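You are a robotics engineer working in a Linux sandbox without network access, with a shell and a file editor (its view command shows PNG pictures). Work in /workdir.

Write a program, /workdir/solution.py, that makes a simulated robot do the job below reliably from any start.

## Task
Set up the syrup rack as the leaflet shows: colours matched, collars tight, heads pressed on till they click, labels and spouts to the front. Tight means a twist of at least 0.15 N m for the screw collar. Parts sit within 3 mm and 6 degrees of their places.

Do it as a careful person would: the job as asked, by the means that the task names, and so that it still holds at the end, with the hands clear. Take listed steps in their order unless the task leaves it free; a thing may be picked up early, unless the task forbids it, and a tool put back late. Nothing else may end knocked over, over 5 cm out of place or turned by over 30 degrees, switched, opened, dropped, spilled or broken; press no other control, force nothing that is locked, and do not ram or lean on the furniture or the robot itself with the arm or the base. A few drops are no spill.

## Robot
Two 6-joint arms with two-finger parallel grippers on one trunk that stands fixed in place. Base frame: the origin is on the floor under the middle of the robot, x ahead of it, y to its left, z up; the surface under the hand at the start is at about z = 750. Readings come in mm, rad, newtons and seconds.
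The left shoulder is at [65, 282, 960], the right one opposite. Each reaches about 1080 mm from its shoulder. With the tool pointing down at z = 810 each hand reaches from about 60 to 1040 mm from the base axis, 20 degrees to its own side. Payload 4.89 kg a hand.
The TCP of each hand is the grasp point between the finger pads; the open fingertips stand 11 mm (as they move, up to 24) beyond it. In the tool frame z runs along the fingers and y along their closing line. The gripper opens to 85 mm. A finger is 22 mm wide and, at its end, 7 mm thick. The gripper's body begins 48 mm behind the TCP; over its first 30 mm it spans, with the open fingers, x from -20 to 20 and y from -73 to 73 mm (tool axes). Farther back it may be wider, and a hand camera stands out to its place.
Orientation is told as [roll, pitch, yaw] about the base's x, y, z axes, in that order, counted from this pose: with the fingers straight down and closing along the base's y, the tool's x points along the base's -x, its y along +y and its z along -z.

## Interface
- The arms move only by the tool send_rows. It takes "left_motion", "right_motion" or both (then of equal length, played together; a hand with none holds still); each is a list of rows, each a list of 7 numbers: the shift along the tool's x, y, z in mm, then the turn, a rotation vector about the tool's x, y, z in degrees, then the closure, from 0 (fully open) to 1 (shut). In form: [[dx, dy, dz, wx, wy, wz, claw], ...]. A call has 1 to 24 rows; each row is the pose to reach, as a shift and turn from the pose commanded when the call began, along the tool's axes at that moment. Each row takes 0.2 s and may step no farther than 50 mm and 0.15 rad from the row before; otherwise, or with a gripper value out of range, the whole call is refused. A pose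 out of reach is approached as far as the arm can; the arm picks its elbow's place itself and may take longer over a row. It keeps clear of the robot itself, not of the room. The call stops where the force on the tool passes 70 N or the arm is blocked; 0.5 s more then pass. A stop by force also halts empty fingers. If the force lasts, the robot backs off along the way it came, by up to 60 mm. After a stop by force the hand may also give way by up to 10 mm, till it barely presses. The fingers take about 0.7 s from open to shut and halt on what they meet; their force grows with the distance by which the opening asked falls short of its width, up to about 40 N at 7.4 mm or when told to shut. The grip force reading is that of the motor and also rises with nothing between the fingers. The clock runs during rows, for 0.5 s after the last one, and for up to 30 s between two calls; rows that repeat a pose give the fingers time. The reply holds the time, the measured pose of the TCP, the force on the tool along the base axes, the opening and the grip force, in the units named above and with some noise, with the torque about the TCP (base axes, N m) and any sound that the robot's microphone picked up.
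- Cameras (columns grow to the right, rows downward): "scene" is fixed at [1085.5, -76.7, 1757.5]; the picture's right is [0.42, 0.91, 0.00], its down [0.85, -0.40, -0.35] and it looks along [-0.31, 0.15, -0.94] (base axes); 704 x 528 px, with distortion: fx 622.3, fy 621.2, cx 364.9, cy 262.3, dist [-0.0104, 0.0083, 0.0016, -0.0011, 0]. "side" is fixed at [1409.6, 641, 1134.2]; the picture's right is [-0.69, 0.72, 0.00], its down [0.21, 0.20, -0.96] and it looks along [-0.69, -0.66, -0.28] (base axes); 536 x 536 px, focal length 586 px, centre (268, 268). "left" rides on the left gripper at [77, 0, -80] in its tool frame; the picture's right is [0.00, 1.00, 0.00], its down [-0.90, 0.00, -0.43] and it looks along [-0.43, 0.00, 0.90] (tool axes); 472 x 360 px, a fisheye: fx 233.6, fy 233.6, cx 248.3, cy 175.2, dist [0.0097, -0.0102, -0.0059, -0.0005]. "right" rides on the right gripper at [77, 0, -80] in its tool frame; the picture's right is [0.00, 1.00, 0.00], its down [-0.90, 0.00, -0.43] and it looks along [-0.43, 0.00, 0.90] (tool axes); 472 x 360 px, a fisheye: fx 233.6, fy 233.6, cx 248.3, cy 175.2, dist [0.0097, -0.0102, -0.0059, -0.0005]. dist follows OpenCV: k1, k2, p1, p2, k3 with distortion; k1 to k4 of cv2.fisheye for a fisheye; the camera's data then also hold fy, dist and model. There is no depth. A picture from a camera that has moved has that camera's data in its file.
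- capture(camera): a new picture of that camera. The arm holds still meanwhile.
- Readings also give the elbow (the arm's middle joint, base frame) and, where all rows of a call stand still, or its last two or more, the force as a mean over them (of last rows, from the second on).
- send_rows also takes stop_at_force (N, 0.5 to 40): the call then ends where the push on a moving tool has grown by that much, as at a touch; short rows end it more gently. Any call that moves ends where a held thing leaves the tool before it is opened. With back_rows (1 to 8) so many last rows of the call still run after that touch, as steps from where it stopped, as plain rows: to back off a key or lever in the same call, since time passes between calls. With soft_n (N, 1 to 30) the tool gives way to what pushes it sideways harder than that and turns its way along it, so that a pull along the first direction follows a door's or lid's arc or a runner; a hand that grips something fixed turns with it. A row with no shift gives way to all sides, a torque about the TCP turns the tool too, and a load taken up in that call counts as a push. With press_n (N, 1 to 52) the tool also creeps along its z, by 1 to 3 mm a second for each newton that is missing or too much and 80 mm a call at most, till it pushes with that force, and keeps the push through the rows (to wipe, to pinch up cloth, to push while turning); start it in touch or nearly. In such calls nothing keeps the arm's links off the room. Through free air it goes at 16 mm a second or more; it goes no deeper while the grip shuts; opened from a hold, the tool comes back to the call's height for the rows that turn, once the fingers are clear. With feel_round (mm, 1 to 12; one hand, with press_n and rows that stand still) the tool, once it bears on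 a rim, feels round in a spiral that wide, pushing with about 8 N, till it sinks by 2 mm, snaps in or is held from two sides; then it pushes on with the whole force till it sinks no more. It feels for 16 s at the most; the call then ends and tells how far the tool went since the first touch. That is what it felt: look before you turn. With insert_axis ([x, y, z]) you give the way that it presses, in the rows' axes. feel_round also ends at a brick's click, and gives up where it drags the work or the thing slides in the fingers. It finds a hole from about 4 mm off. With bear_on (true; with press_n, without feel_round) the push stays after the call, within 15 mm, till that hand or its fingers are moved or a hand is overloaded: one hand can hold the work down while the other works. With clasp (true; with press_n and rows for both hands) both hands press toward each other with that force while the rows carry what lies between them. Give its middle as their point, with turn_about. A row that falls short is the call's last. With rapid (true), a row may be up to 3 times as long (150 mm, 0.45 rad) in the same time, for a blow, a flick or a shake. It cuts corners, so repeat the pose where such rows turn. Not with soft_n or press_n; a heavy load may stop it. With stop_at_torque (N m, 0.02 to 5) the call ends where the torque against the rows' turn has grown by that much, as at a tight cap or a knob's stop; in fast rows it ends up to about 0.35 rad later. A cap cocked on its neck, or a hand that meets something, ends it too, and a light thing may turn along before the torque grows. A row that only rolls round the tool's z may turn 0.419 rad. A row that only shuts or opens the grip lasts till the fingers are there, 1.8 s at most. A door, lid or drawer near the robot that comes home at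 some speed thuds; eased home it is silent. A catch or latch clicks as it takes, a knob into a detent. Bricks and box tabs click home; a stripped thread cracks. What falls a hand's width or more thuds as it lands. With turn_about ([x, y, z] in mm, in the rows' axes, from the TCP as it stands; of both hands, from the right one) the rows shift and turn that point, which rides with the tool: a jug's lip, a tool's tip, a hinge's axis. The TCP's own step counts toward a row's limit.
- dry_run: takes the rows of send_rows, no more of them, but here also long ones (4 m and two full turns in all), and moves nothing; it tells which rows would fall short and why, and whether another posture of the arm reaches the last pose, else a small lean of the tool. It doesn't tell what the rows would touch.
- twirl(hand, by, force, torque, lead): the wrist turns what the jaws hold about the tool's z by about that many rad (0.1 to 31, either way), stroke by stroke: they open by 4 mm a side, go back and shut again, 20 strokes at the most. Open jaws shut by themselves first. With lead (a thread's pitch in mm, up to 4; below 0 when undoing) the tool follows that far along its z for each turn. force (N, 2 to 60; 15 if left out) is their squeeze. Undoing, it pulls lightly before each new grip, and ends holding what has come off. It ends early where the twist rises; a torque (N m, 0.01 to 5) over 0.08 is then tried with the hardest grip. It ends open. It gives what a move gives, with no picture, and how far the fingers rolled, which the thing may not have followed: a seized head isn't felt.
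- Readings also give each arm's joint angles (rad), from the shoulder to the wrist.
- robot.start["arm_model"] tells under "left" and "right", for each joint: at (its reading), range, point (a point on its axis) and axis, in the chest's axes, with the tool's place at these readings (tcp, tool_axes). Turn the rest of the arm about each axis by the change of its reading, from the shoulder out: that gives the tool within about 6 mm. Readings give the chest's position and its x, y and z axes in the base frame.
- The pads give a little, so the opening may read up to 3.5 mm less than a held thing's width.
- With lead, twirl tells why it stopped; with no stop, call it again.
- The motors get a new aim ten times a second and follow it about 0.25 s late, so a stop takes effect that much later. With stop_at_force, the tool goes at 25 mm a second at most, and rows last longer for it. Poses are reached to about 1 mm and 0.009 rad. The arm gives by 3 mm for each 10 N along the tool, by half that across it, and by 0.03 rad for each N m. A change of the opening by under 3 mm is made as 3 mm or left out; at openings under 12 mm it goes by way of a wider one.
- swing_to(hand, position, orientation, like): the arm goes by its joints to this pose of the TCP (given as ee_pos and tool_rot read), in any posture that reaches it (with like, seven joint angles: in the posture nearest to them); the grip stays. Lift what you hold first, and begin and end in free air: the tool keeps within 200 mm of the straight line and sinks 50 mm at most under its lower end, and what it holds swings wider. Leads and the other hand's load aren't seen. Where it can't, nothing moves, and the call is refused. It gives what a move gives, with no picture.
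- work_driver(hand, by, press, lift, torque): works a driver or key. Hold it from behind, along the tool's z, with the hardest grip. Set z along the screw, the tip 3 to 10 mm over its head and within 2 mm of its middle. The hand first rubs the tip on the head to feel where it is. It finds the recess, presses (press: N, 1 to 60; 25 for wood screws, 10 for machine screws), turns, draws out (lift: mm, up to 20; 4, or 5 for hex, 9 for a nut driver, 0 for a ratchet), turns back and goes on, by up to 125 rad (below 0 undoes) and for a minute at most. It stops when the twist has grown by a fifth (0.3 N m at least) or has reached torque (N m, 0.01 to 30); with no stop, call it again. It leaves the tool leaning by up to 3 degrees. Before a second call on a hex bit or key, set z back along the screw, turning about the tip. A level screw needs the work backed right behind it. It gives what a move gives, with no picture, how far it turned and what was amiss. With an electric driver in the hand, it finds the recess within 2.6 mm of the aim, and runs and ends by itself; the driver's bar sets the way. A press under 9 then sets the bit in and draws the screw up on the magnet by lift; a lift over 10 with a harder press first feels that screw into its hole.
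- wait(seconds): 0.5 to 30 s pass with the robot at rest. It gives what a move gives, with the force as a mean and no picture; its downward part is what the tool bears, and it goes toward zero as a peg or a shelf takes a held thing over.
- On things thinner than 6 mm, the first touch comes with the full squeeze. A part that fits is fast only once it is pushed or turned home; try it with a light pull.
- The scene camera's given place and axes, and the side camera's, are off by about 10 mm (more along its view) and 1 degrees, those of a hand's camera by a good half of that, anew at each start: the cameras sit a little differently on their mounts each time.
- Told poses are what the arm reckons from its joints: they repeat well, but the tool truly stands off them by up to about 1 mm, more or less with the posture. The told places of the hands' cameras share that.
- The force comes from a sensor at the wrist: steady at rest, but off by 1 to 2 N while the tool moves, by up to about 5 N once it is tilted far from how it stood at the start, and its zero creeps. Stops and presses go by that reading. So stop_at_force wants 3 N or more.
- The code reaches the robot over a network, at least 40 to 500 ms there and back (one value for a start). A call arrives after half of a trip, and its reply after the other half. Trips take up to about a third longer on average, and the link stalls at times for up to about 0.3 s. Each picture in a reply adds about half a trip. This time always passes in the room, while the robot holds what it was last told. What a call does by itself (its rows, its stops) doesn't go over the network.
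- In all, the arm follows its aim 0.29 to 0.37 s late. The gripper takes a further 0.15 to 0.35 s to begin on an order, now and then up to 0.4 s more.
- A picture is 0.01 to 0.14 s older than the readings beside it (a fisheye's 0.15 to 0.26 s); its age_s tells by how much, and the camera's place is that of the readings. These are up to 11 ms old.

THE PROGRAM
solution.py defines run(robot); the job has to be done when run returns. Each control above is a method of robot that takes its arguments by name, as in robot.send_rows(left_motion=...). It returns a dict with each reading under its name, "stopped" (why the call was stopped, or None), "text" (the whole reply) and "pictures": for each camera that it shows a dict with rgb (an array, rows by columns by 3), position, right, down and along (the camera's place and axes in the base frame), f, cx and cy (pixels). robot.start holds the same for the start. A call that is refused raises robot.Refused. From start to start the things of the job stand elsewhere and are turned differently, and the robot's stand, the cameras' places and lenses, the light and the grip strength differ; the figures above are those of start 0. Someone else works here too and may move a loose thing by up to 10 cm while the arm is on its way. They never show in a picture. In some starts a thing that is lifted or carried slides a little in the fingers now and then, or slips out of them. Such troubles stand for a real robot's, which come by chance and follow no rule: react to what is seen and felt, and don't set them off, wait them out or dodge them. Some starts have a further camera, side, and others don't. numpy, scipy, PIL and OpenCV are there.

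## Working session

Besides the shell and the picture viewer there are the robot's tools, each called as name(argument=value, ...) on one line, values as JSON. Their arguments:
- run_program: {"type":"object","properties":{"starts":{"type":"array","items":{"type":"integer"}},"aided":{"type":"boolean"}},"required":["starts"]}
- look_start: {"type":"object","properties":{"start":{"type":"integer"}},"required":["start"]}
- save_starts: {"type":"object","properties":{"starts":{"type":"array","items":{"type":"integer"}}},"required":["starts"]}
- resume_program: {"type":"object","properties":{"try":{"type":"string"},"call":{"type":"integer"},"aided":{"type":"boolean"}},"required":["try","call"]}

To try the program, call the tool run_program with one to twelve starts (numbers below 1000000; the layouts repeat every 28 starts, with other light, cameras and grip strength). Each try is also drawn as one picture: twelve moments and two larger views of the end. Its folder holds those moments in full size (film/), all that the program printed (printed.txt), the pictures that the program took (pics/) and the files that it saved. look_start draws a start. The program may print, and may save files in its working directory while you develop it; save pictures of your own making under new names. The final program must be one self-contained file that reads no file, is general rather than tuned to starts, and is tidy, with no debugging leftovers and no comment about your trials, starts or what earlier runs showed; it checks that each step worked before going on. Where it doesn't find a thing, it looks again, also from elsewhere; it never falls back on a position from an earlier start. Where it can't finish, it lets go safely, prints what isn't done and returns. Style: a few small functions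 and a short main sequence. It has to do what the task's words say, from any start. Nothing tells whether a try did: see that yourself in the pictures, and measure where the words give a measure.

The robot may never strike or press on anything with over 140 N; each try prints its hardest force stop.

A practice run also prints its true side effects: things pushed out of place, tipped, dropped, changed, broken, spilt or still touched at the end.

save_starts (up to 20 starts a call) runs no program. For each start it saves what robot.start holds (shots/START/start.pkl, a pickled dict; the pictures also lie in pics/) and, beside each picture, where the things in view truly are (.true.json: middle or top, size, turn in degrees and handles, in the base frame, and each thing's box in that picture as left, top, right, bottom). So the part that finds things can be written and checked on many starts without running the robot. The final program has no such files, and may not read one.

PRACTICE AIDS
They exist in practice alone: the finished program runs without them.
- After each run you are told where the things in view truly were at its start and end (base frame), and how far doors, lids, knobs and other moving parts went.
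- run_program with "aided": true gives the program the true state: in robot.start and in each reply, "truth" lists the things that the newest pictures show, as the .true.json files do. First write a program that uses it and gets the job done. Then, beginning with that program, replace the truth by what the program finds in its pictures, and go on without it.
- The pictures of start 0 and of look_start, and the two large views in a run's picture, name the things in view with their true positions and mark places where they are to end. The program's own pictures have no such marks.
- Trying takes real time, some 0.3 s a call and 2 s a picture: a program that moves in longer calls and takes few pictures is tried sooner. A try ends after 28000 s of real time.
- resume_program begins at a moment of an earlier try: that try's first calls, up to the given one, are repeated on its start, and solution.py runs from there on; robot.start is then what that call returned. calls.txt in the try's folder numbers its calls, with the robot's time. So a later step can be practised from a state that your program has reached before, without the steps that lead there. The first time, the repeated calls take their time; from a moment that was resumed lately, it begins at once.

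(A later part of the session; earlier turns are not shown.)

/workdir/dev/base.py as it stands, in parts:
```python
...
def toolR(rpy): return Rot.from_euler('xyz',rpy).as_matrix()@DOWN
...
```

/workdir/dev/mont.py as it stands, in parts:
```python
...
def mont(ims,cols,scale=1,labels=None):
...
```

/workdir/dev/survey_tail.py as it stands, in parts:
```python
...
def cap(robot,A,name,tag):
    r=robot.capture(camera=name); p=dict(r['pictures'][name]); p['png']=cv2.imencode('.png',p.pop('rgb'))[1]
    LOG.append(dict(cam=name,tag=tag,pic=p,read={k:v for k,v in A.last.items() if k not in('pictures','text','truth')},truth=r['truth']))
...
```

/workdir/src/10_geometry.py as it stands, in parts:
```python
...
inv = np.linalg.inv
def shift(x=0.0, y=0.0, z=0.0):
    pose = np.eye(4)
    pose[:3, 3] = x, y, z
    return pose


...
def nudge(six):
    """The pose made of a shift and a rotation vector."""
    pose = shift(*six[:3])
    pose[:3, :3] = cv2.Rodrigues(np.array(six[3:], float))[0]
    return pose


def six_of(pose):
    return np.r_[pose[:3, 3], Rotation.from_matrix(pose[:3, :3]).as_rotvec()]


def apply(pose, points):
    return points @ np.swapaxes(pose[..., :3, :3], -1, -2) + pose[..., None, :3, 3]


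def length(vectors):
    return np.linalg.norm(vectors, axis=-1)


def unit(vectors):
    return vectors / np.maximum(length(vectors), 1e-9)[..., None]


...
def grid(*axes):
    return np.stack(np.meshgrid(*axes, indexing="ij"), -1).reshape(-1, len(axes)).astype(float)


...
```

```bash
cd /workdir; ls runs runs/011*; cat > dev/data.py <<'E'
import pickle,glob,cv2,numpy as np,re
def load(path):
    L=pickle.load(open(path,'rb'))
    for e in L:
        if 'pic' in e: e['pic']['rgb']=cv2.imdecode(e['pic'].pop('png'),1)
    return L
def surveys():
    out={}
    for f in sorted(glob.glob('/workdir/runs/*/log.pkl')): out[int(re.search(r'start(\d+)',f).group(1))]=f
    return dict(sorted(out.items()))
E
python3 - <<'E'
import sys; sys.path.insert(0,'dev')
from data import *; from mont import *
L=load(surveys()[26]); 
cv2.imwrite('view/a.png',mont([e['pic']['rgb'][...,::-1] for e in L[1:]],4,1))
E
```

```text
runs:
003_start1
004_start1
005_start1
006_start1
007_start1
008_start18
009_start0
009_start14
009_start26ls: cannot access 'runs/011*': No such file or directory
```

View /workdir/view/a.png

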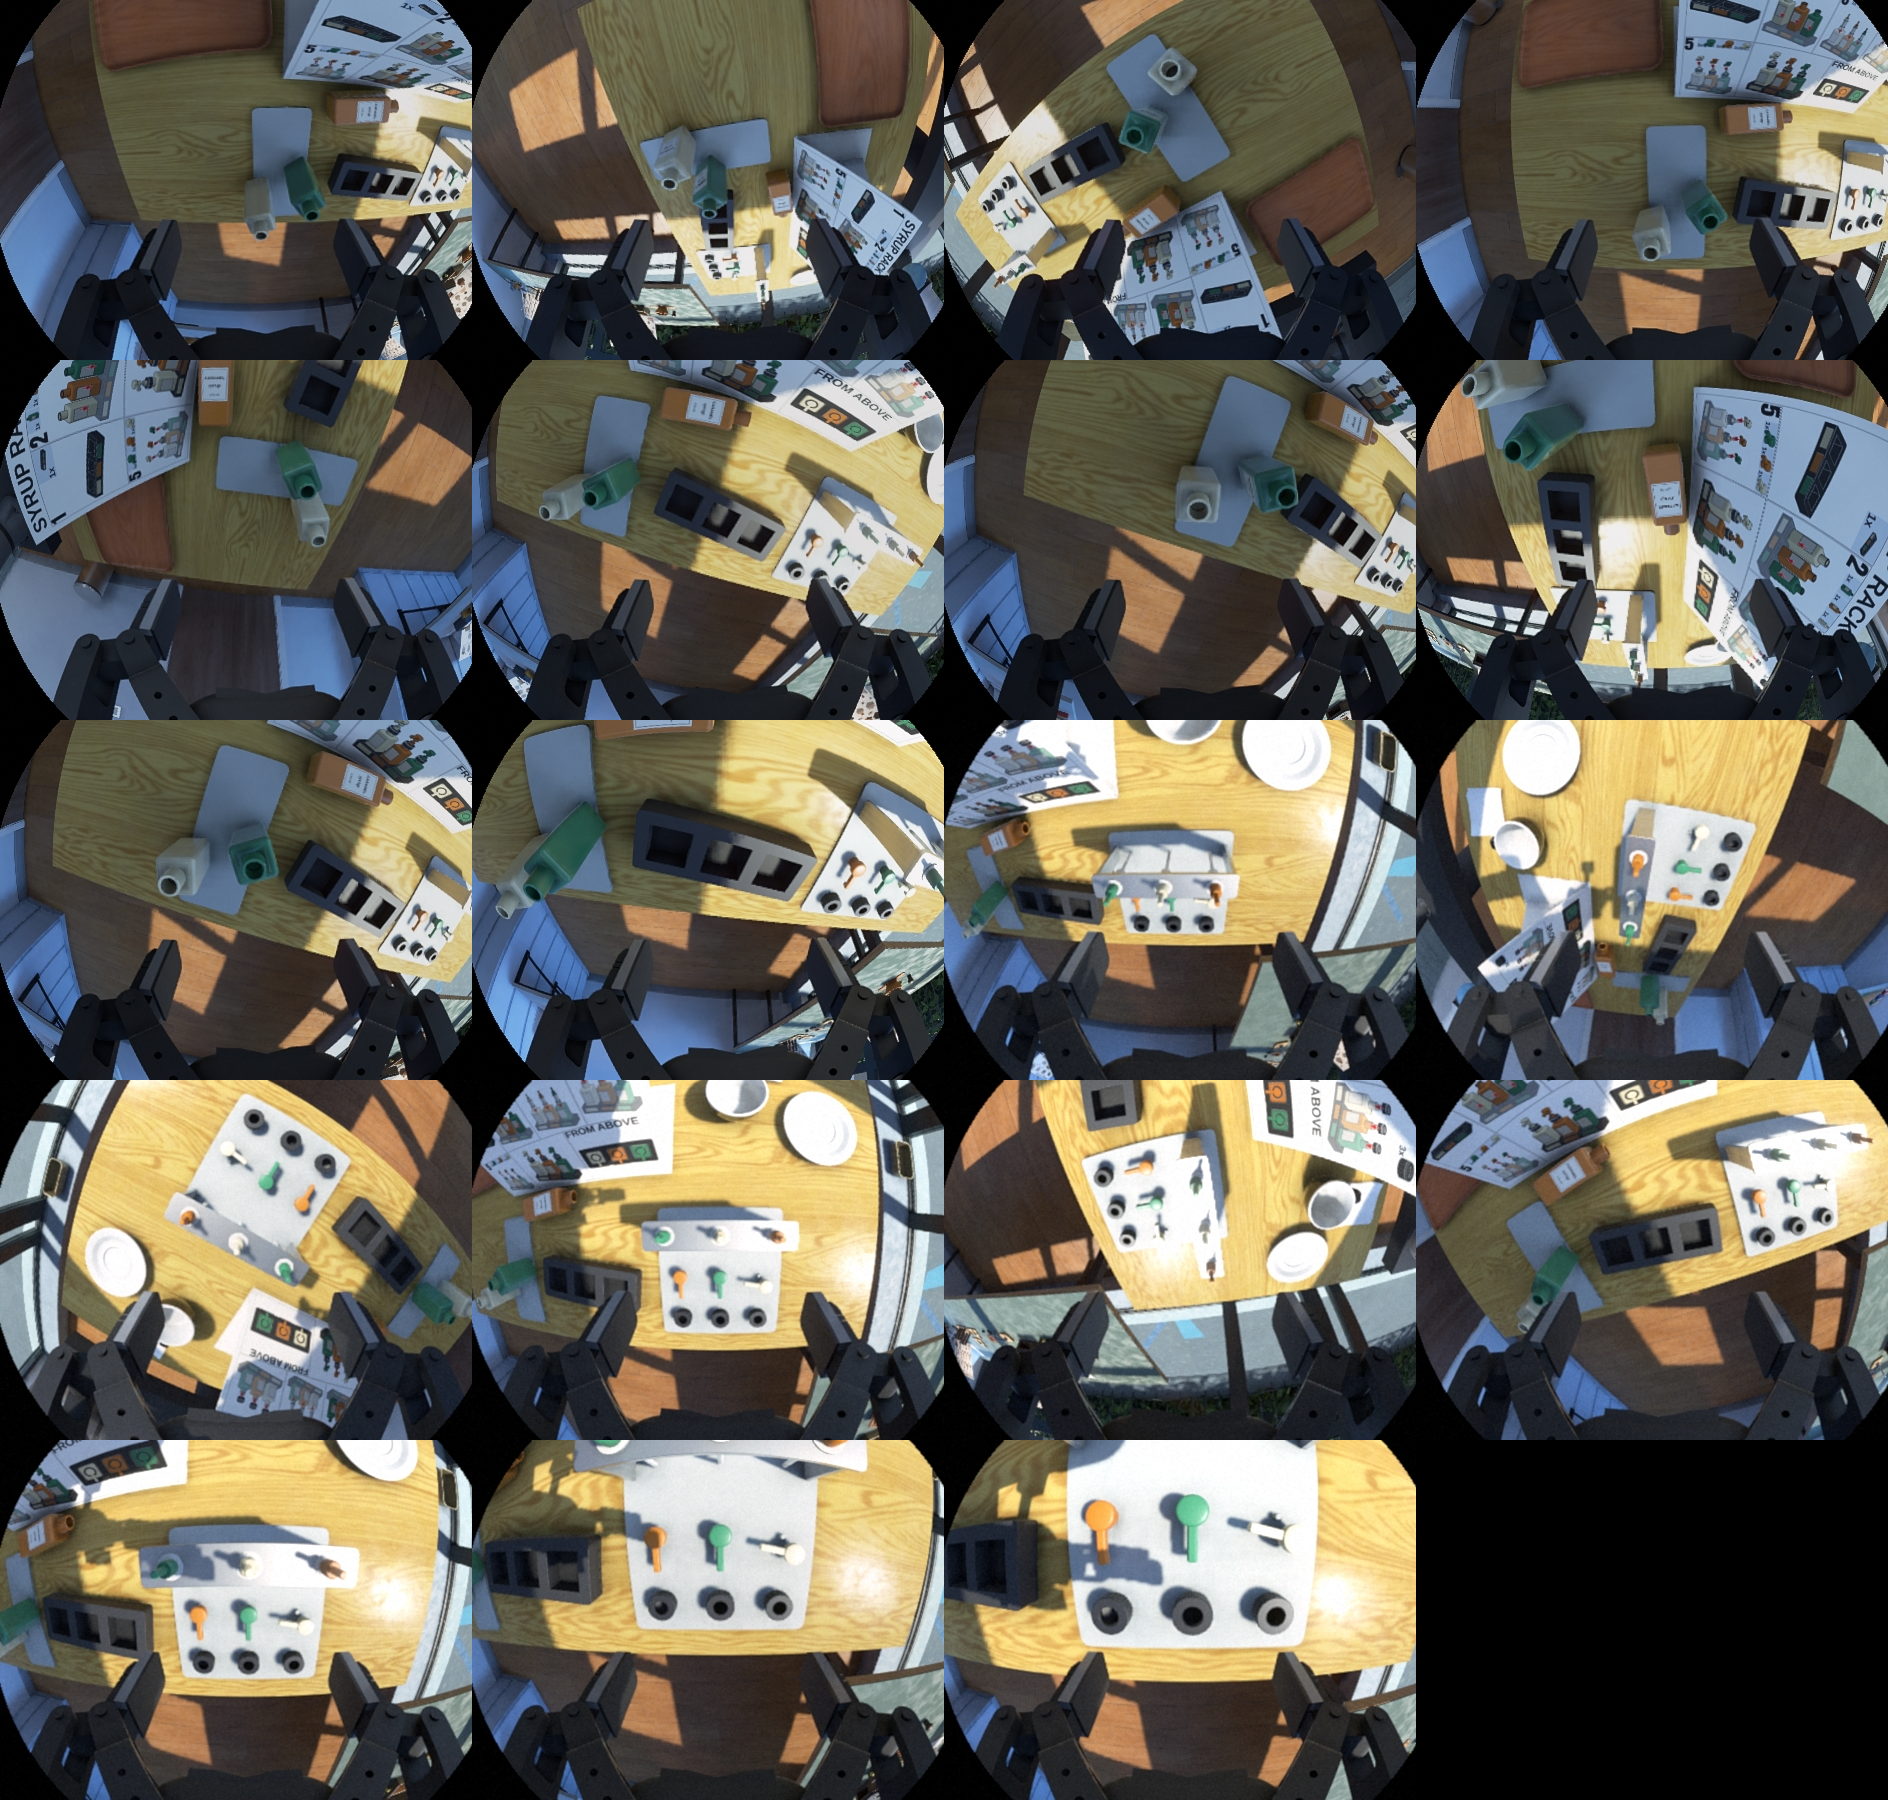

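```bash
cd /workdir
cat > src/20_camera.py <<'E'

# ---------------------------------------------------------------- pictures


class View:
    """One picture with its camera model."""

    def __init__(self, camera, picture, error=None):
        self.camera, self.rgb = camera, np.ascontiguousarray(picture["rgb"])
        self.told = shift(*picture["position"])
        self.told[:3, :3] = np.array([picture["right"], picture["down"], picture["along"]]).T
        self.focal = np.array([picture["f"], picture.get("fy", picture["f"])])
        self.middle = np.array([picture["cx"], picture["cy"]])
        self.fisheye = picture.get("model") == "fisheye"
        self.dist = np.array(picture.get("dist", np.zeros(5)), float)
        self.correct(np.zeros(6) if error is None else error)

    def correct(self, error):
        self.pose = self.told @ nudge(error)
        self.eye = self.pose[:3, 3]

    def project(self, points):
        local = (points - self.eye) @ self.pose[:3, :3]
        if self.fisheye:
            off = np.maximum(length(local[..., :2]), 1e-9)
            angle = np.minimum(np.arctan2(off, local[..., 2]), 1.4)
            bent = angle * np.polyval([*self.dist[3::-1], 1], angle ** 2)
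            return local[..., :2] * (bent / off)[..., None] * self.focal + self.middle
        k1, k2, p1, p2, k3 = self.dist
        x, y = np.moveaxis(local[..., :2] / np.maximum(local[..., 2:], 1), -1, 0)
        r2 = x * x + y * y
        gain = np.polyval([k3, k2, k1, 1], r2)
        bent = np.stack([x * gain + 2 * p1 * x * y + p2 * (r2 + 2 * x * x),
                         y * gain + p1 * (r2 + 2 * y * y) + 2 * p2 * x * y], -1)
        return bent * self.focal + self.middle

    def inside(self, pixels, border=3):
        """Which pixels lie in the picture, and in a fisheye's image circle."""
        size = np.array(self.rgb.shape[1::-1])
        within = ((pixels > border) & (pixels < size - 1 - border)).all(-1)
        return within & (length((pixels - self.middle) / self.focal) < 1.0)

    def sample(self, image, pixels):
        flat = np.asarray(pixels, np.float32).reshape(-1, 2)
        padded = np.resize(flat, (len(flat) // 512 + 1, 512, 2))
        values = cv2.remap(image, padded, None, cv2.INTER_LINEAR, borderMode=cv2.BORDER_REPLICATE)
        return values.reshape(-1, *image.shape[2:])[:len(flat)].reshape(*pixels.shape[:-1], *image.shape[2:])
E
cat > dev/t_cal.py <<'E'
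import sys,time; sys.path.insert(0,'/workdir/dev')
exec(open('/workdir/src/10_geometry.py').read()); exec(open('/workdir/src/20_camera.py').read())
from data import *; from mont import *
np.set_printoptions(precision=2,suppress=True,linewidth=200)
CELL=1.5
xs,ys=np.arange(380,1000,CELL),np.arange(-750,750,CELL)
def grain(view,h):
    P=grid(xs,ys,[h]).reshape(len(xs),len(ys),3)
    px=view.project(P); ok=view.inside(px)
    if view.fisheye: ok&=(px[...,1]<215)&(length(P-view.eye)<620)
    g=np.log(view.sample(view.rgb[...,1].astype(np.float32),px)+10)
    g=cv2.GaussianBlur(g,(0,0),1.2)-cv2.GaussianBlur(g,(0,0),5)
    g=g/np.sqrt(cv2.GaussianBlur(g*g,(0,0),5)+1e-4)
    return g,cv2.erode(ok.astype(np.uint8),np.ones((33,33)))>0
def matches(views,h,reach):
    maps=[grain(v,h) for v in views]; out=[]; r=14
    for i,j in itertools.combinations(range(len(views)),2):
        (a,oka),(b,okb)=maps[i],maps[j]
        for u,v in grid(range(40,len(xs)-40,20),range(40,len(ys)-40,20)).astype(int):
            if not(oka[u,v] and okb[u,v]): continue
            s=cv2.matchTemplate(b[u-r-reach:u+r+reach+1,v-r-reach:v+r+reach+1],a[u-r:u+r+1,v-r:v+r+1],cv2.TM_CCOEFF_NORMED)
            m,n=np.unravel_index(s.argmax(),s.shape)
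            if s[m,n]<.7 or min(m,n)==0 or max(m,n)==2*reach: continue
            w=s[m-1:m+2,n-1:n+2]; gr=np.array([w[2,1]-w[0,1],w[1,2]-w[1,0]])/2
            xy=(w[2,2]+w[0,0]-w[0,2]-w[2,0])/4
            H=-np.array([[w[2,1]+w[0,1]-2*w[1,1],xy],[xy,w[1,2]+w[1,0]-2*w[1,1]]])
            if np.linalg.eigvalsh(H)[0]<.015: continue
            d=np.array([m,n])-reach+np.linalg.solve(H,gr)
            p=np.array([xs[u],ys[v],h]); q=p+np.r_[d*CELL,0]
            out.append((i,j,apply(inv(views[i].pose),p[None])[0],apply(inv(views[j].pose),q[None])[0],np.linalg.cholesky(H/.1).T))
    return [np.array(c) for c in zip(*out)]
def calibrate(views,per_view=True):
    cams=['left','right','scene']; k=np.array([cams.index(v.camera) for v in views]); n=len(views)
    told=np.array([v.told for v in views]); x=np.zeros(19+3*n)
    sig=np.r_[np.tile([6,6,6,.012,.012,.012],2),[15,15,15,.03,.03,.03],3,np.full(3*n,.3)]
    for reach in (18,3):
        i,j,a,b,W=matches(views,750+x[18],reach)
        def res(x):
            P=told@np.array([nudge(e) for e in x[:18].reshape(3,6)])[k]; P[:,:3,3]+=x[19:].reshape(-1,3)*per_view
            def ground(i,a):
                d=(P[i,:3,:3]@a[...,None])[...,0]; e=P[i,:3,3]
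                return (e+d*((750+x[18]-e[:,2])/d[:,2])[:,None])[:,:2]
            return (W@(ground(i,a)-ground(j,b))[...,None]).ravel()
        for scale in ((4,1.5,.5) if reach>5 else (.4,)):
            for it in range(4):
                r=res(x); J=np.array([(res(x+d)-r)/1e-3 for d in np.diag(sig*1e-3)]).T
                w=np.repeat(1/(1+(r.reshape(-1,2)**2).sum(1)/scale**2)**2,2)/(2*scale)**2
                A=J.T@(J*w[:,None])+np.eye(len(x))
                x=x-sig*np.linalg.solve(A,J.T@(w*r)+x/sig)
        for v,c in zip(views,k): v.correct(x[6*c:6*c+6])
        e=length(res(x).reshape(-1,2)); print('  n',len(e),'inl',(e<.6).sum(),'med',np.median(e).round(2),[int((e<.6)[(i==m)|(j==m)].sum()) for m in range(n)])
    sd=np.sqrt(np.diag(inv(A)))*sig
    return x,sd
if __name__=='__main__':
  for s,f in surveys().items():
    if len(sys.argv)>1 and str(s) not in sys.argv[1:]: continue
    L=load(f)
    for pv in (True,False):
        V=[View(e['cam'],e['pic']) for e in L if e['tag'] in('survey','scene')]
        t=time.time(); x,sd=calibrate(V,pv); u=np.tile([1,1,1,57.3,57.3,57.3],3)
        print(s,x[:18]*u,x[18],time.time()-t)
        if pv: print('   sd',sd[:18]*u,sd[18]); print(x[19:].reshape(-1,3).T)
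E
python3 dev/t_cal.py
```

```text
  n 2510 inl 852 med 0.99 [115, 136, 93, 183, 78, 119, 183, 139, 82, 176, 154, 101, 145]
  n 2282 inl 1070 med 0.64 [351, 168, 111, 204, 87, 158, 223, 128, 95, 179, 145, 106, 185]
0 [-0.13 -1.14 -8.54  0.01 -0.02  0.16  0.61 -2.87 -7.52 -0.19 -0.34  0.12 -2.18  2.45 -9.27 -1.32  0.31 -0.63] -0.12363609582314539 6.2477805614471436
   sd [0.3  0.44 0.49 0.05 0.03 0.02 0.29 0.42 0.5  0.04 0.03 0.02 1.39 1.45 0.74 0.07 0.07 0.02] 0.4968189322183188
[[ 0.    0.02  0.14 -0.26  0.22 -0.1  -0.08 -0.32  0.14  0.04 -0.21  0.32  0.08]
 [-0.    0.2  -0.03 -0.14 -0.17  0.28 -0.12  0.14 -0.33  0.07  0.18  0.   -0.08]
 [ 0.    0.    0.09 -0.11 -0.06 -0.19  0.13 -0.06  0.02 -0.17 -0.01  0.23  0.14]]
  n 2510 inl 629 med 1.19 [90, 109, 59, 132, 80, 92, 143, 102, 32, 132, 126, 59, 102]
  n 2212 inl 716 med 0.92 [168, 122, 65, 131, 83, 98, 145, 100, 46, 146, 140, 74, 114]
0 [-0.2  -1.29 -8.12  0.01 -0.01  0.13  0.52 -2.33 -8.11 -0.15 -0.33  0.11 -3.19  3.77 -5.93 -1.22  0.37 -0.57] 0.15495258871385423 6.158047914505005
  n 2867 inl 642 med 1.34 [202, 106, 116, 151, 109, 74, 153, 84, 30, 46, 66, 76, 71]
  n 2379 inl 870 med 0.82 [296, 162, 128, 174, 145, 70, 182, 114, 45, 118, 86, 101, 119]
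14 [  9.18   3.98 -14.57   0.2    0.74  -0.27  -1.69  -1.69 -15.6   -0.31   0.33  -0.26  -1.89  -0.67  15.94   0.4   -1.01   0.05] 1.4233323720189732 6.150516748428345
   sd [0.37 0.52 0.52 0.06 0.04 0.03 0.37 0.48 0.5  0.05 0.04 0.02 2.06 2.65 0.81 0.14 0.11 0.03] 0.5039433108034503
[[-0.    0.62  0.   -0.01  0.31 -0.78 -0.59 -0.36  0.31 -0.2   0.11  0.32  0.28]
 [-0.    0.43  0.17 -0.53 -0.04 -0.01 -0.34  0.09  0.06  0.15 -0.14 -0.07  0.23]
 [-0.01  0.3   0.03  0.12  0.1  -0.24 -0.25 -0.16 -0.07 -0.12  0.04  0.09  0.16]]
  n 2867 inl 345 med 1.9 [147, 12, 44, 56, 57, 57, 89, 58, 22, 23, 51, 44, 30]
  n 2435 inl 388 med 1.45 [162, 19, 43, 46, 68, 48, 91, 67, 20, 51, 70, 52, 39]
14 [  7.95   4.39 -13.57   0.23   0.85  -0.24  -1.13  -1.89 -16.9   -0.4    0.24  -0.25  -1.26  -3.43  14.35   0.25  -1.01   0.08] 3.2719696858860523 6.2706074714660645
  n 3788 inl 1202 med 1.08 [505, 219, 138, 215, 257, 42, 204, 189, 45, 130, 194, 91, 175]
  n 2854 inl 1229 med 0.72 [501, 207, 139, 225, 237, 39, 226, 194, 61, 152, 198, 105, 174]
26 [ 0.62  6.08  0.94  0.2   0.09  0.08 -2.97  0.45 -5.57 -0.18 -0.2   0.15 -3.22 -8.48  3.33  0.17 -0.39  0.07] 1.0339759346578188 6.794297695159912
   sd [0.29 0.48 0.48 0.05 0.03 0.02 0.25 0.39 0.49 0.04 0.02 0.02 1.05 1.16 0.72 0.06 0.05 0.02] 0.49074233936584366
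[[-0.   -0.27  0.53 -0.52  0.25  0.25 -0.24 -0.44  0.15  0.09 -0.25  0.51 -0.07]
 [-0.   -0.08 -0.03  0.02  0.23  0.17 -0.24  0.39 -0.3  -0.19 -0.01  0.25 -0.2 ]
 [-0.   -0.17 -0.06  0.14  0.06  0.03 -0.17 -0.07  0.21  0.18 -0.06  0.01 -0.11]]
  n 3788 inl 839 med 1.53 [396, 153, 16, 172, 182, 31, 159, 131, 22, 108, 161, 10, 137]
  n 2865 inl 882 med 1.05 [401, 153, 22, 187, 190, 29, 194, 139, 30, 115, 156, 11, 137]
26 [ 1.26  6.47  0.69  0.23  0.05  0.08 -2.23  0.99 -6.8  -0.19 -0.27  0.15 -0.49 -9.26  2.22  0.12 -0.52  0.07] 1.9978543748463675 6.770130395889282
```

```bash
cd /workdir; cat > dev/t2.py <<'E'
import sys; sys.argv=sys.argv[:1]; __name__='x'
exec(open('/workdir/dev/t_cal.py').read())
from base import toolR
L=load(surveys()[14])
for e in L[1:9]:
    v=View(e['cam'],e['pic']); T=shift(*e['read'][e['cam']+'_ee_pos']); T[:3,:3]=toolR(e['read'][e['cam']+'_tool_rot'])
    M=inv(T)@v.told; print(M[:3,3],six_of(M)[3:]*57.3,e['pic']['age_s'])
V=[View(e['cam'],e['pic']) for e in L if e['tag'] in('survey','scene')]
x,sd=calibrate(V,False)
i,j,a,b,W=matches(V,750,6)
ims=[]
for m in (1,2,3,4,5,6):
    v=V[m]; im=cv2.resize(v.rgb[...,::-1],None,fx=1.4,fy=1.4)
    def ground(v,a):
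        d=v.pose[:3,:3]@a; return v.eye+d*(750-v.eye[2])/d[2]
    for k in np.where((i==0)&(j==m))[0]:
        p,q=v.project(ground(V[0],a[k])),v.project(ground(v,b[k]))
        cv2.line(im,tuple((p*1.4).astype(int)),tuple(((p+(q-p)*15)*1.4).astype(int)),(0,0,255),1); cv2.circle(im,tuple((p*1.4).astype(int)),1,(255,255,255),-1)
    ims.append(im[:380])
cv2.imwrite('view/a.png',mont(ims,3))
E
python3 dev/t2.py
```

```text
[ 76.28  -0.78 -78.93] [-19.87 -19.95  88.39] 0.236
[ 76.83  -0.15 -78.99] [-19.94 -19.85  88.43] 0.232
[ 76.54   0.15 -78.77] [-20.11 -19.98  88.37] 0.24
[ 76.16  -0.44 -78.98] [-19.83 -19.92  88.37] 0.241
[ 75.91  -0.16 -79.49] [-20.1  -20.02  88.44] 0.228
[ 76.22  -0.8  -79.35] [-19.93 -19.9   88.45] 0.26
[ 76.47  -0.4  -79.05] [-19.84 -19.89  88.44] 0.253
[ 76.92   0.02 -78.81] [-20.01 -19.92  88.43] 0.258
  n 2867 inl 345 med 1.9 [147, 12, 44, 56, 57, 57, 89, 58, 22, 23, 51, 44, 30]
  n 2435 inl 388 med 1.45 [162, 19, 43, 46, 68, 48, 91, 67, 20, 51, 70, 52, 39]
```

View /workdir/view/a.png

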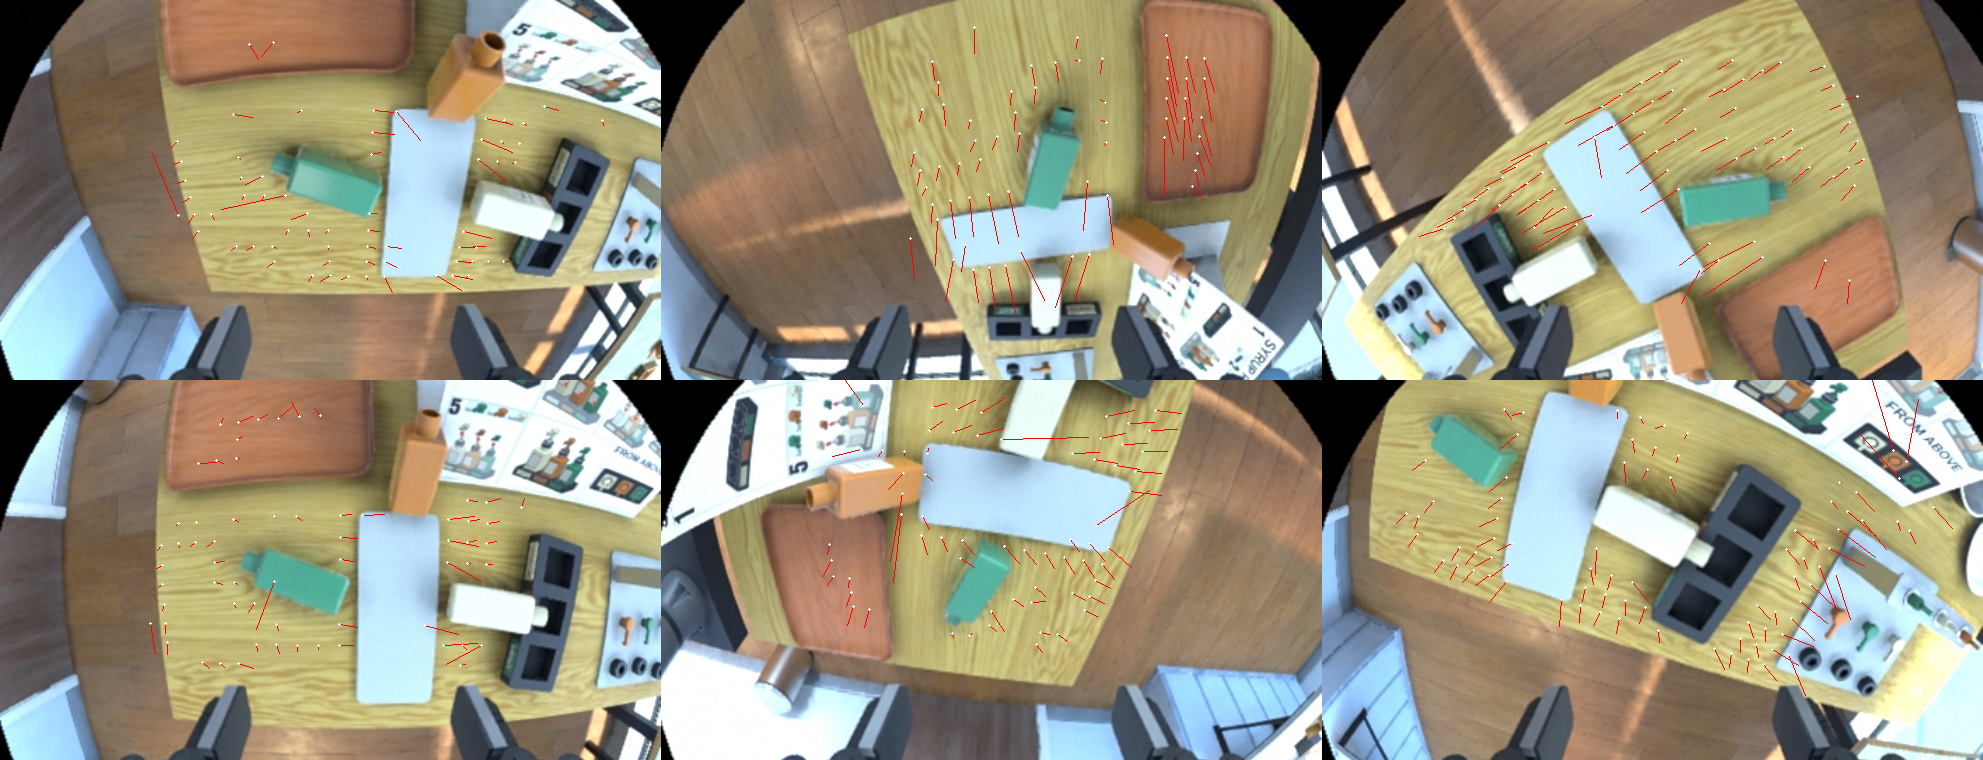

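```bash
cd /workdir; sed -i "s/    r=robot.capture(camera=name); p=dict/    A.last=robot.wait(seconds=.6); r=robot.capture(camera=name); p=dict/" dev/survey_tail.py
cat src/10_geometry.py dev/base.py dev/survey_tail.py > solution.py; rm runs/009*/log.pkl
```

```text
(no output)
```

run_program(starts=[14,26], aided=true)

```text
start 14: the program ran to its end; ended at 107 s after 77 calls; force stops 0; side effects: none; picture: runs/010_start14/film.png
truly, at the start (base frame, mm): syrup rack middle [719.0, 36.0, 768.0], turned -9.0 degrees; vanilla flask middle [709.0, -56.0, 788.0], turned -96.0 degrees; cream pump middle [645.0, 310.0, 840.0], turned 90.0 degrees; caramel flask middle [532.0, -178.0, 818.0], turned 176.0 degrees; orange pump middle [645.0, 382.0, 840.0], turned 90.0 degrees; mint flask middle [673.0, -329.0, 775.0], turned 69.0 degrees; green pump middle [645.0, 238.0, 840.0], turned 90.0 degrees; screw collar middle [815.0, 238.0, 766.0], turned 90.0 degrees; cream pump head middle [744.0, 382.0, 768.0], turned 90.0 degrees; screw collar middle [815.0, 310.0, 766.0], turned 90.0 degrees; orange pump head middle [744.0, 238.0, 768.0], turned 90.0 degrees; screw collar middle [830.0, 391.0, 766.0], turned 108.0 degrees; green pump head middle [744.0, 310.0, 768.0], turned 90.0 degrees; leaflet middle [440.0, 50.0, 883.0], turned 90.0 degrees; coffee cup middle [415.0, 340.0, 784.0], turned -180.0 degrees; wide draining board middle [730.0, 310.0, 814.0], turned 90.0 degrees
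truly, at the end (base frame, mm): syrup rack middle [719.0, 36.0, 768.0], turned -9.0 degrees; vanilla flask middle [709.0, -56.0, 788.0], turned -96.0 degrees; cream pump middle [645.0, 310.0, 840.0], turned 90.0 degrees; caramel flask middle [532.0, -178.0, 818.0], turned 176.0 degrees; orange pump middle [645.0, 382.0, 840.0], turned 90.0 degrees; mint flask middle [673.0, -329.0, 775.0], turned 69.0 degrees; green pump middle [645.0, 238.0, 840.0], turned 90.0 degrees; screw collar middle [815.0, 238.0, 766.0], turned 90.0 degrees; cream pump head middle [744.0, 382.0, 768.0], turned 90.0 degrees; screw collar middle [815.0, 310.0, 766.0], turned 90.0 degrees; orange pump head middle [744.0, 238.0, 768.0], turned 90.0 degrees; screw collar middle [830.0, 391.0, 766.0], turned 108.0 degrees; green pump head middle [744.0, 310.0, 768.0], turned 90.0 degrees; coffee cup middle [415.0, 340.0, 784.0], turned -180.0 degrees; saucer middle [492.0, 511.0, 761.0], turned -75.0 degrees; wooden tray middle [431.0, -380.0, 757.0], turned 91.0 degrees

start 26: the program ran to its end; ended at 106 s after 77 calls; force stops 0; side effects: none; picture: runs/010_start26/film.png
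truly, at the start (base frame, mm): syrup rack middle [799.0, -11.0, 768.0], turned 82.0 degrees; vanilla flask middle [826.0, -286.0, 825.0], turned 17.0 degrees; cream pump middle [695.0, 260.0, 840.0], turned 90.0 degrees; caramel flask middle [630.0, -96.0, 775.0], turned 7.0 degrees; orange pump middle [695.0, 332.0, 840.0], turned 90.0 degrees; mint flask middle [779.0, -204.0, 825.0], turned 36.0 degrees; green pump middle [695.0, 188.0, 840.0], turned 90.0 degrees; screw collar middle [865.0, 188.0, 766.0], turned 90.0 degrees; cream pump head middle [796.0, 329.0, 768.0], turned -10.0 degrees; screw collar middle [865.0, 260.0, 766.0], turned 90.0 degrees; orange pump head middle [794.0, 188.0, 768.0], turned 90.0 degrees; screw collar middle [865.0, 332.0, 766.0], turned 90.0 degrees; green pump head middle [794.0, 260.0, 768.0], turned 90.0 degrees; coffee cup middle [441.0, 287.0, 784.0], turned -174.0 degrees; leaflet middle [497.0, -39.0, 883.0], turned 90.0 degrees; saucer middle [492.0, 455.0, 761.0], turned -100.0 degrees
truly, at the end (base frame, mm): syrup rack middle [799.0, -11.0, 768.0], turned 82.0 degrees; vanilla flask middle [826.0, -286.0, 825.0], turned 17.0 degrees; cream pump middle [695.0, 260.0, 840.0], turned 90.0 degrees; caramel flask middle [630.0, -96.0, 775.0], turned 7.0 degrees; orange pump middle [695.0, 332.0, 840.0], turned 90.0 degrees; mint flask middle [779.0, -204.0, 825.0], turned 36.0 degrees; green pump middle [695.0, 188.0, 840.0], turned 90.0 degrees; screw collar middle [865.0, 188.0, 766.0], turned 90.0 degrees; cream pump head middle [796.0, 329.0, 768.0], turned -10.0 degrees; screw collar middle [865.0, 260.0, 766.0], turned 90.0 degrees; orange pump head middle [794.0, 188.0, 768.0], turned 90.0 degrees; screw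 collar middle [865.0, 332.0, 766.0], turned 90.0 degrees; green pump head middle [794.0, 260.0, 768.0], turned 90.0 degrees; saucer middle [492.0, 455.0, 761.0], turned -100.0 degrees; wooden tray middle [442.0, -425.0, 757.0], turned 93.0 degrees; coffee cup middle [441.0, 287.0, 784.0], turned -174.0 degrees
```

```bash
cd /workdir; python3 dev/t2.py | head -8; python3 dev/t_cal.py
```

```text
[ 76.23  -0.26 -78.62] [-19.83 -20.07  88.34] 0.228
[ 76.63  -0.13 -79.02] [-19.97 -19.87  88.48] 0.237
[ 76.55   0.5  -78.86] [-20.09 -19.91  88.39] 0.255
[ 76.38  -0.69 -79.02] [-19.88 -19.93  88.39] 0.235
[ 75.76   0.   -78.85] [-19.94 -20.13  88.31] 0.255
[ 76.79  -0.38 -78.82] [-19.92 -19.97  88.42] 0.245
[ 76.39  -0.58 -78.91] [-19.87 -19.85  88.46] 0.246
[ 76.55  -0.2  -78.96] [-19.96 -19.87  88.44] 0.229
  n 2876 inl 875 med 1.26 [219, 180, 142, 197, 152, 136, 222, 101, 53, 70, 76, 93, 109]
  n 2357 inl 1091 med 0.65 [361, 210, 144, 216, 175, 145, 228, 127, 68, 141, 99, 117, 151]
14 [  8.7    1.72 -14.26   0.02   0.82  -0.31  -1.87  -2.56 -15.27  -0.37   0.39  -0.28  -0.5   -2.53  17.22   0.31  -1.1    0.  ] 0.2655548252394595 6.469114780426025
   sd [0.34 0.48 0.49 0.05 0.03 0.03 0.3  0.41 0.48 0.04 0.03 0.02 1.65 2.22 0.74 0.12 0.08 0.02] 0.4916720414059407
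[[-0.    0.05 -0.15 -0.1   0.22  0.   -0.36 -0.03  0.1   0.03 -0.09  0.09  0.23]
 [ 0.   -0.11  0.04  0.07  0.08  0.02 -0.26  0.02 -0.04  0.2  -0.03 -0.14  0.15]
 [-0.01  0.15  0.11 -0.21  0.   -0.19  0.09  0.12  0.05 -0.29 -0.09  0.11  0.16]]
  n 2876 inl 718 med 1.45 [194, 161, 133, 192, 132, 130, 169, 74, 42, 36, 60, 57, 56]
  n 2382 inl 852 med 0.89 [269, 188, 131, 200, 160, 127, 163, 97, 52, 71, 80, 86, 80]
14 [  8.53   1.73 -14.12   0.03   0.85  -0.32  -1.33  -2.53 -16.1   -0.39   0.32  -0.25  -0.59  -2.5   15.4    0.32  -1.07   0.04] 0.521203540707649 6.381692886352539
  n 3818 inl 1648 med 0.8 [601, 287, 193, 270, 297, 165, 335, 246, 132, 194, 243, 127, 206]
  n 2844 inl 1646 med 0.47 [606, 268, 191, 289, 287, 148, 351, 253, 134, 211, 236, 123, 195]
26 [ 1.45  5.99  1.62  0.24  0.06  0.05 -4.17 -0.87 -4.84 -0.25 -0.08  0.09 -4.59 -8.66  2.72  0.12 -0.31  0.05] -0.6362692825675017 6.500783205032349
   sd [0.26 0.42 0.46 0.04 0.03 0.02 0.22 0.34 0.47 0.03 0.02 0.02 0.94 1.16 0.68 0.06 0.04 0.02] 0.47303898933404
[[-0.   -0.04  0.37 -0.15  0.1  -0.   -0.18  0.17  0.03  0.1  -0.34 -0.01 -0.04]
 [-0.   -0.03 -0.29  0.23  0.25 -0.01  0.27  0.13 -0.01 -0.14  0.15 -0.06 -0.49]
 [-0.   -0.18 -0.1   0.18 -0.16 -0.    0.15  0.04  0.08 -0.1  -0.11  0.18  0.04]]
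  n 3818 inl 1246 med 0.97 [522, 216, 45, 209, 228, 123, 248, 175, 112, 171, 167, 111, 165]
  n 2855 inl 1283 med 0.66 [526, 201, 46, 236, 230, 130, 264, 194, 117, 189, 158, 111, 164]
26 [ 1.04  6.05  2.09  0.27  0.1   0.06 -4.28 -0.59 -5.02 -0.23 -0.07  0.1  -1.99 -9.64  2.6   0.07 -0.44  0.03] -0.6866744015206416 6.687352657318115
```

```bash
cd /workdir; cat > dev/t3.py <<'E'
import sys; sys.argv=sys.argv[:1]; __name__='x'
exec(open('/workdir/dev/t_cal.py').read())
def diag(views,x0,intr,pt,pr):
    cams=['left','right','scene']; k=np.array([cams.index(v.camera) for v in views]); n=len(views)
    told=np.array([v.told for v in views]); x=np.r_[x0[:19],np.zeros(12+6*n)]
    sig=np.r_[np.tile([6,6,6,.012,.012,.012],2),[15,15,15,.03,.03,.03],3,np.tile(np.array([.02,.02,.02,.02])*intr+1e-7,3),np.tile([pt]*3+[pr]*3,n)+1e-7]
    i,j,a,b,W=M
    def res(x):
        P=told@np.array([nudge(e) for e in x[:18].reshape(3,6)])[k]@np.array([nudge(e) for e in x[31:].reshape(-1,6)]); I=x[19:31].reshape(3,4)[k]
        def ground(i,a):
            th=np.arctan2(length(a[:,:2]),a[:,2]); m=unit(a[:,:2])*(th*(1+I[i,0]+I[i,1]*th**2))[:,None]+I[i,2:]
            th=length(m); a=np.c_[unit(m)*np.sin(th)[:,None],np.cos(th)]
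            d=(P[i,:3,:3]@a[...,None])[...,0]; e=P[i,:3,3]
            return (e+d*((750+x[18]-e[:,2])/d[:,2])[:,None])[:,:2]
        return (W@(ground(i,a)-ground(j,b))[...,None]).ravel()
    for scale in (1,.5,.3):
        for it in range(4):
            r=res(x); J=np.array([(res(x+d)-r)/1e-3 for d in np.diag(sig*1e-3)]).T
            w=np.repeat(1/(1+(r.reshape(-1,2)**2).sum(1)/scale**2)**2,2)/(2*scale)**2
            A=J.T@(J*w[:,None])+np.eye(len(x)); x=x-sig*np.linalg.solve(A,J.T@(w*r)+x/sig)
    e=length(res(x).reshape(-1,2)); u=np.tile([1,1,1,57.3,57.3,57.3],3)
    print(intr,pt,pr,'inl.3',(e<.3).sum(),'med',np.median(e).round(2),(x[:18]*u)[:12],x[18].round(2),'intr',x[19:31]*100*intr)
    if pr and not intr: print((x[31:].reshape(-1,6)*u[:6]).T)
for s in (14,26):
    L=load(surveys()[s]); V=[View(e['cam'],e['pic']) for e in L if e['tag'] in('survey','scene')]
    x,sd=calibrate(V,False); M=matches(V,750,3)
    for o in ((0,0,0),(1,0,0),(0,.5,0),(0,.5,.002),(1,.5,.002)): diag(V,x,*o)
E
python3 dev/t3.py
```

```text
  n 2876 inl 718 med 1.45 [194, 161, 133, 192, 132, 130, 169, 74, 42, 36, 60, 57, 56]
  n 2382 inl 852 med 0.89 [269, 188, 131, 200, 160, 127, 163, 97, 52, 71, 80, 86, 80]
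0 0 0 inl.3 397 med 0.8 [  8.72   1.6  -14.29   0.     0.82  -0.3   -1.33  -2.53 -16.08  -0.39   0.32  -0.25] 0.49 intr [ 0.  0.  0.  0.  0.  0.  0. -0. -0. -0.  0. -0.]
1 0 0 inl.3 413 med 0.8 [  8.36   1.73 -13.27  -0.05   0.68  -0.34  -1.35  -2.18 -17.    -0.49   0.34  -0.26] 0.47 intr [ 0.16  0.08  0.31 -0.12 -0.2   0.06 -0.02 -0.24 -1.07  0.84  0.35 -0.57]
0 0.5 0 inl.3 637 med 0.63 [  8.73   1.68 -14.05   0.02   0.82  -0.31  -2.07  -2.6  -14.93  -0.36   0.41  -0.26] -0.03 intr [-0.  0.  0.  0. -0.  0. -0. -0.  0.  0. -0.  0.]
0 0.5 0.002 inl.3 731 med 0.59 [  9.11   1.75 -13.49   0.04   0.79  -0.33  -1.79  -2.28 -14.44  -0.32   0.39  -0.29] -0.36 intr [ 0.  0.  0. -0. -0. -0.  0.  0.  0.  0. -0.  0.]
[[ 0.   -0.04 -0.03  0.05  0.18 -0.13 -0.04  0.01  0.04  0.03  0.03 -0.16  0.1 ]
 [-0.    0.05 -0.    0.06  0.15 -0.14 -0.13  0.02 -0.01 -0.15  0.04  0.01  0.11]
 [ 0.02 -0.16  0.01  0.07  0.09  0.09 -0.21 -0.11 -0.02  0.32  0.1  -0.25 -0.13]
 [ 0.   -0.03 -0.    0.03 -0.05  0.04  0.   -0.03  0.02  0.09 -0.04  0.01 -0.04]
 [-0.    0.02 -0.   -0.07  0.02  0.06 -0.01 -0.    0.06 -0.03 -0.01 -0.04  0.05]
 [ 0.    0.06 -0.03 -0.03  0.01 -0.04  0.02  0.02 -0.04  0.03  0.01 -0.04  0.01]]
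1 0.5 0.002 inl.3 743 med 0.58 [  9.11   1.67 -13.64  -0.02   0.73  -0.31  -1.77  -2.5  -15.43  -0.31   0.41  -0.31] -0.54 intr [-0.09  0.18  0.09 -0.11 -0.25  0.1  -0.03  0.04 -1.    0.9   0.02  0.23]
  n 3818 inl 1246 med 0.97 [522, 216, 45, 209, 228, 123, 248, 175, 112, 171, 167, 111, 165]
  n 2855 inl 1283 med 0.66 [526, 201, 46, 236, 230, 130, 264, 194, 117, 189, 158, 111, 164]
0 0 0 inl.3 526 med 0.69 [ 0.84  6.22  1.96  0.28  0.13  0.07 -4.35 -0.59 -5.18 -0.23 -0.06  0.1 ] -0.55 intr [ 0.  0. -0. -0. -0.  0.  0. -0.  0.  0.  0. -0.]
1 0 0 inl.3 566 med 0.67 [ 1.12  6.66  2.69  0.19  0.26  0.04 -4.5  -0.1  -6.96 -0.26 -0.12  0.1 ] -0.56 intr [ 0.16 -0.08 -0.27 -0.25 -0.39  0.12  0.12 -0.14  0.46 -0.54 -0.15 -0.47]
0 0.5 0 inl.3 952 med 0.49 [ 1.49  5.93  1.48  0.23  0.05  0.05 -4.16 -0.99 -4.82 -0.27 -0.08  0.09] -0.64 intr [-0. -0.  0.  0.  0.  0. -0. -0.  0.  0. -0. -0.]
0 0.5 0.002 inl.3 1089 med 0.43 [ 1.7   6.57  1.    0.25  0.02  0.05 -4.12 -0.16 -5.61 -0.22 -0.09  0.07] 0.18 intr [-0.  0.  0.  0.  0.  0. -0. -0.  0.  0. -0. -0.]
[[-0.   -0.02 -0.24 -0.1   0.11 -0.17  0.38  0.01  0.03  0.18  0.13 -0.08 -0.25]
 [-0.01 -0.24 -0.31  0.2   0.1   0.11  0.15  0.07  0.15 -0.02 -0.25  0.1  -0.  ]
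 [ 0.    0.21 -0.02 -0.11  0.17 -0.26 -0.04  0.09 -0.03 -0.02  0.13 -0.2   0.03]
 [ 0.   -0.03 -0.    0.02  0.03 -0.03  0.01 -0.03 -0.02  0.02  0.05  0.02 -0.03]
 [-0.   -0.02 -0.01  0.01  0.    0.03 -0.02  0.    0.04  0.02 -0.01 -0.   -0.06]
 [ 0.    0.01 -0.05  0.03  0.04 -0.06  0.03  0.   -0.03  0.07  0.01 -0.01 -0.03]]
1 0.5 0.002 inl.3 1132 med 0.42 [ 1.73  6.13 -0.47  0.24  0.05  0.04 -4.09 -0.72 -7.13 -0.3   0.04  0.1 ] 0.16 intr [-0.34  0.25 -0.04  0.08 -0.37  0.28 -0.23 -0.03  0.49 -0.22 -0.49 -0.21]
```

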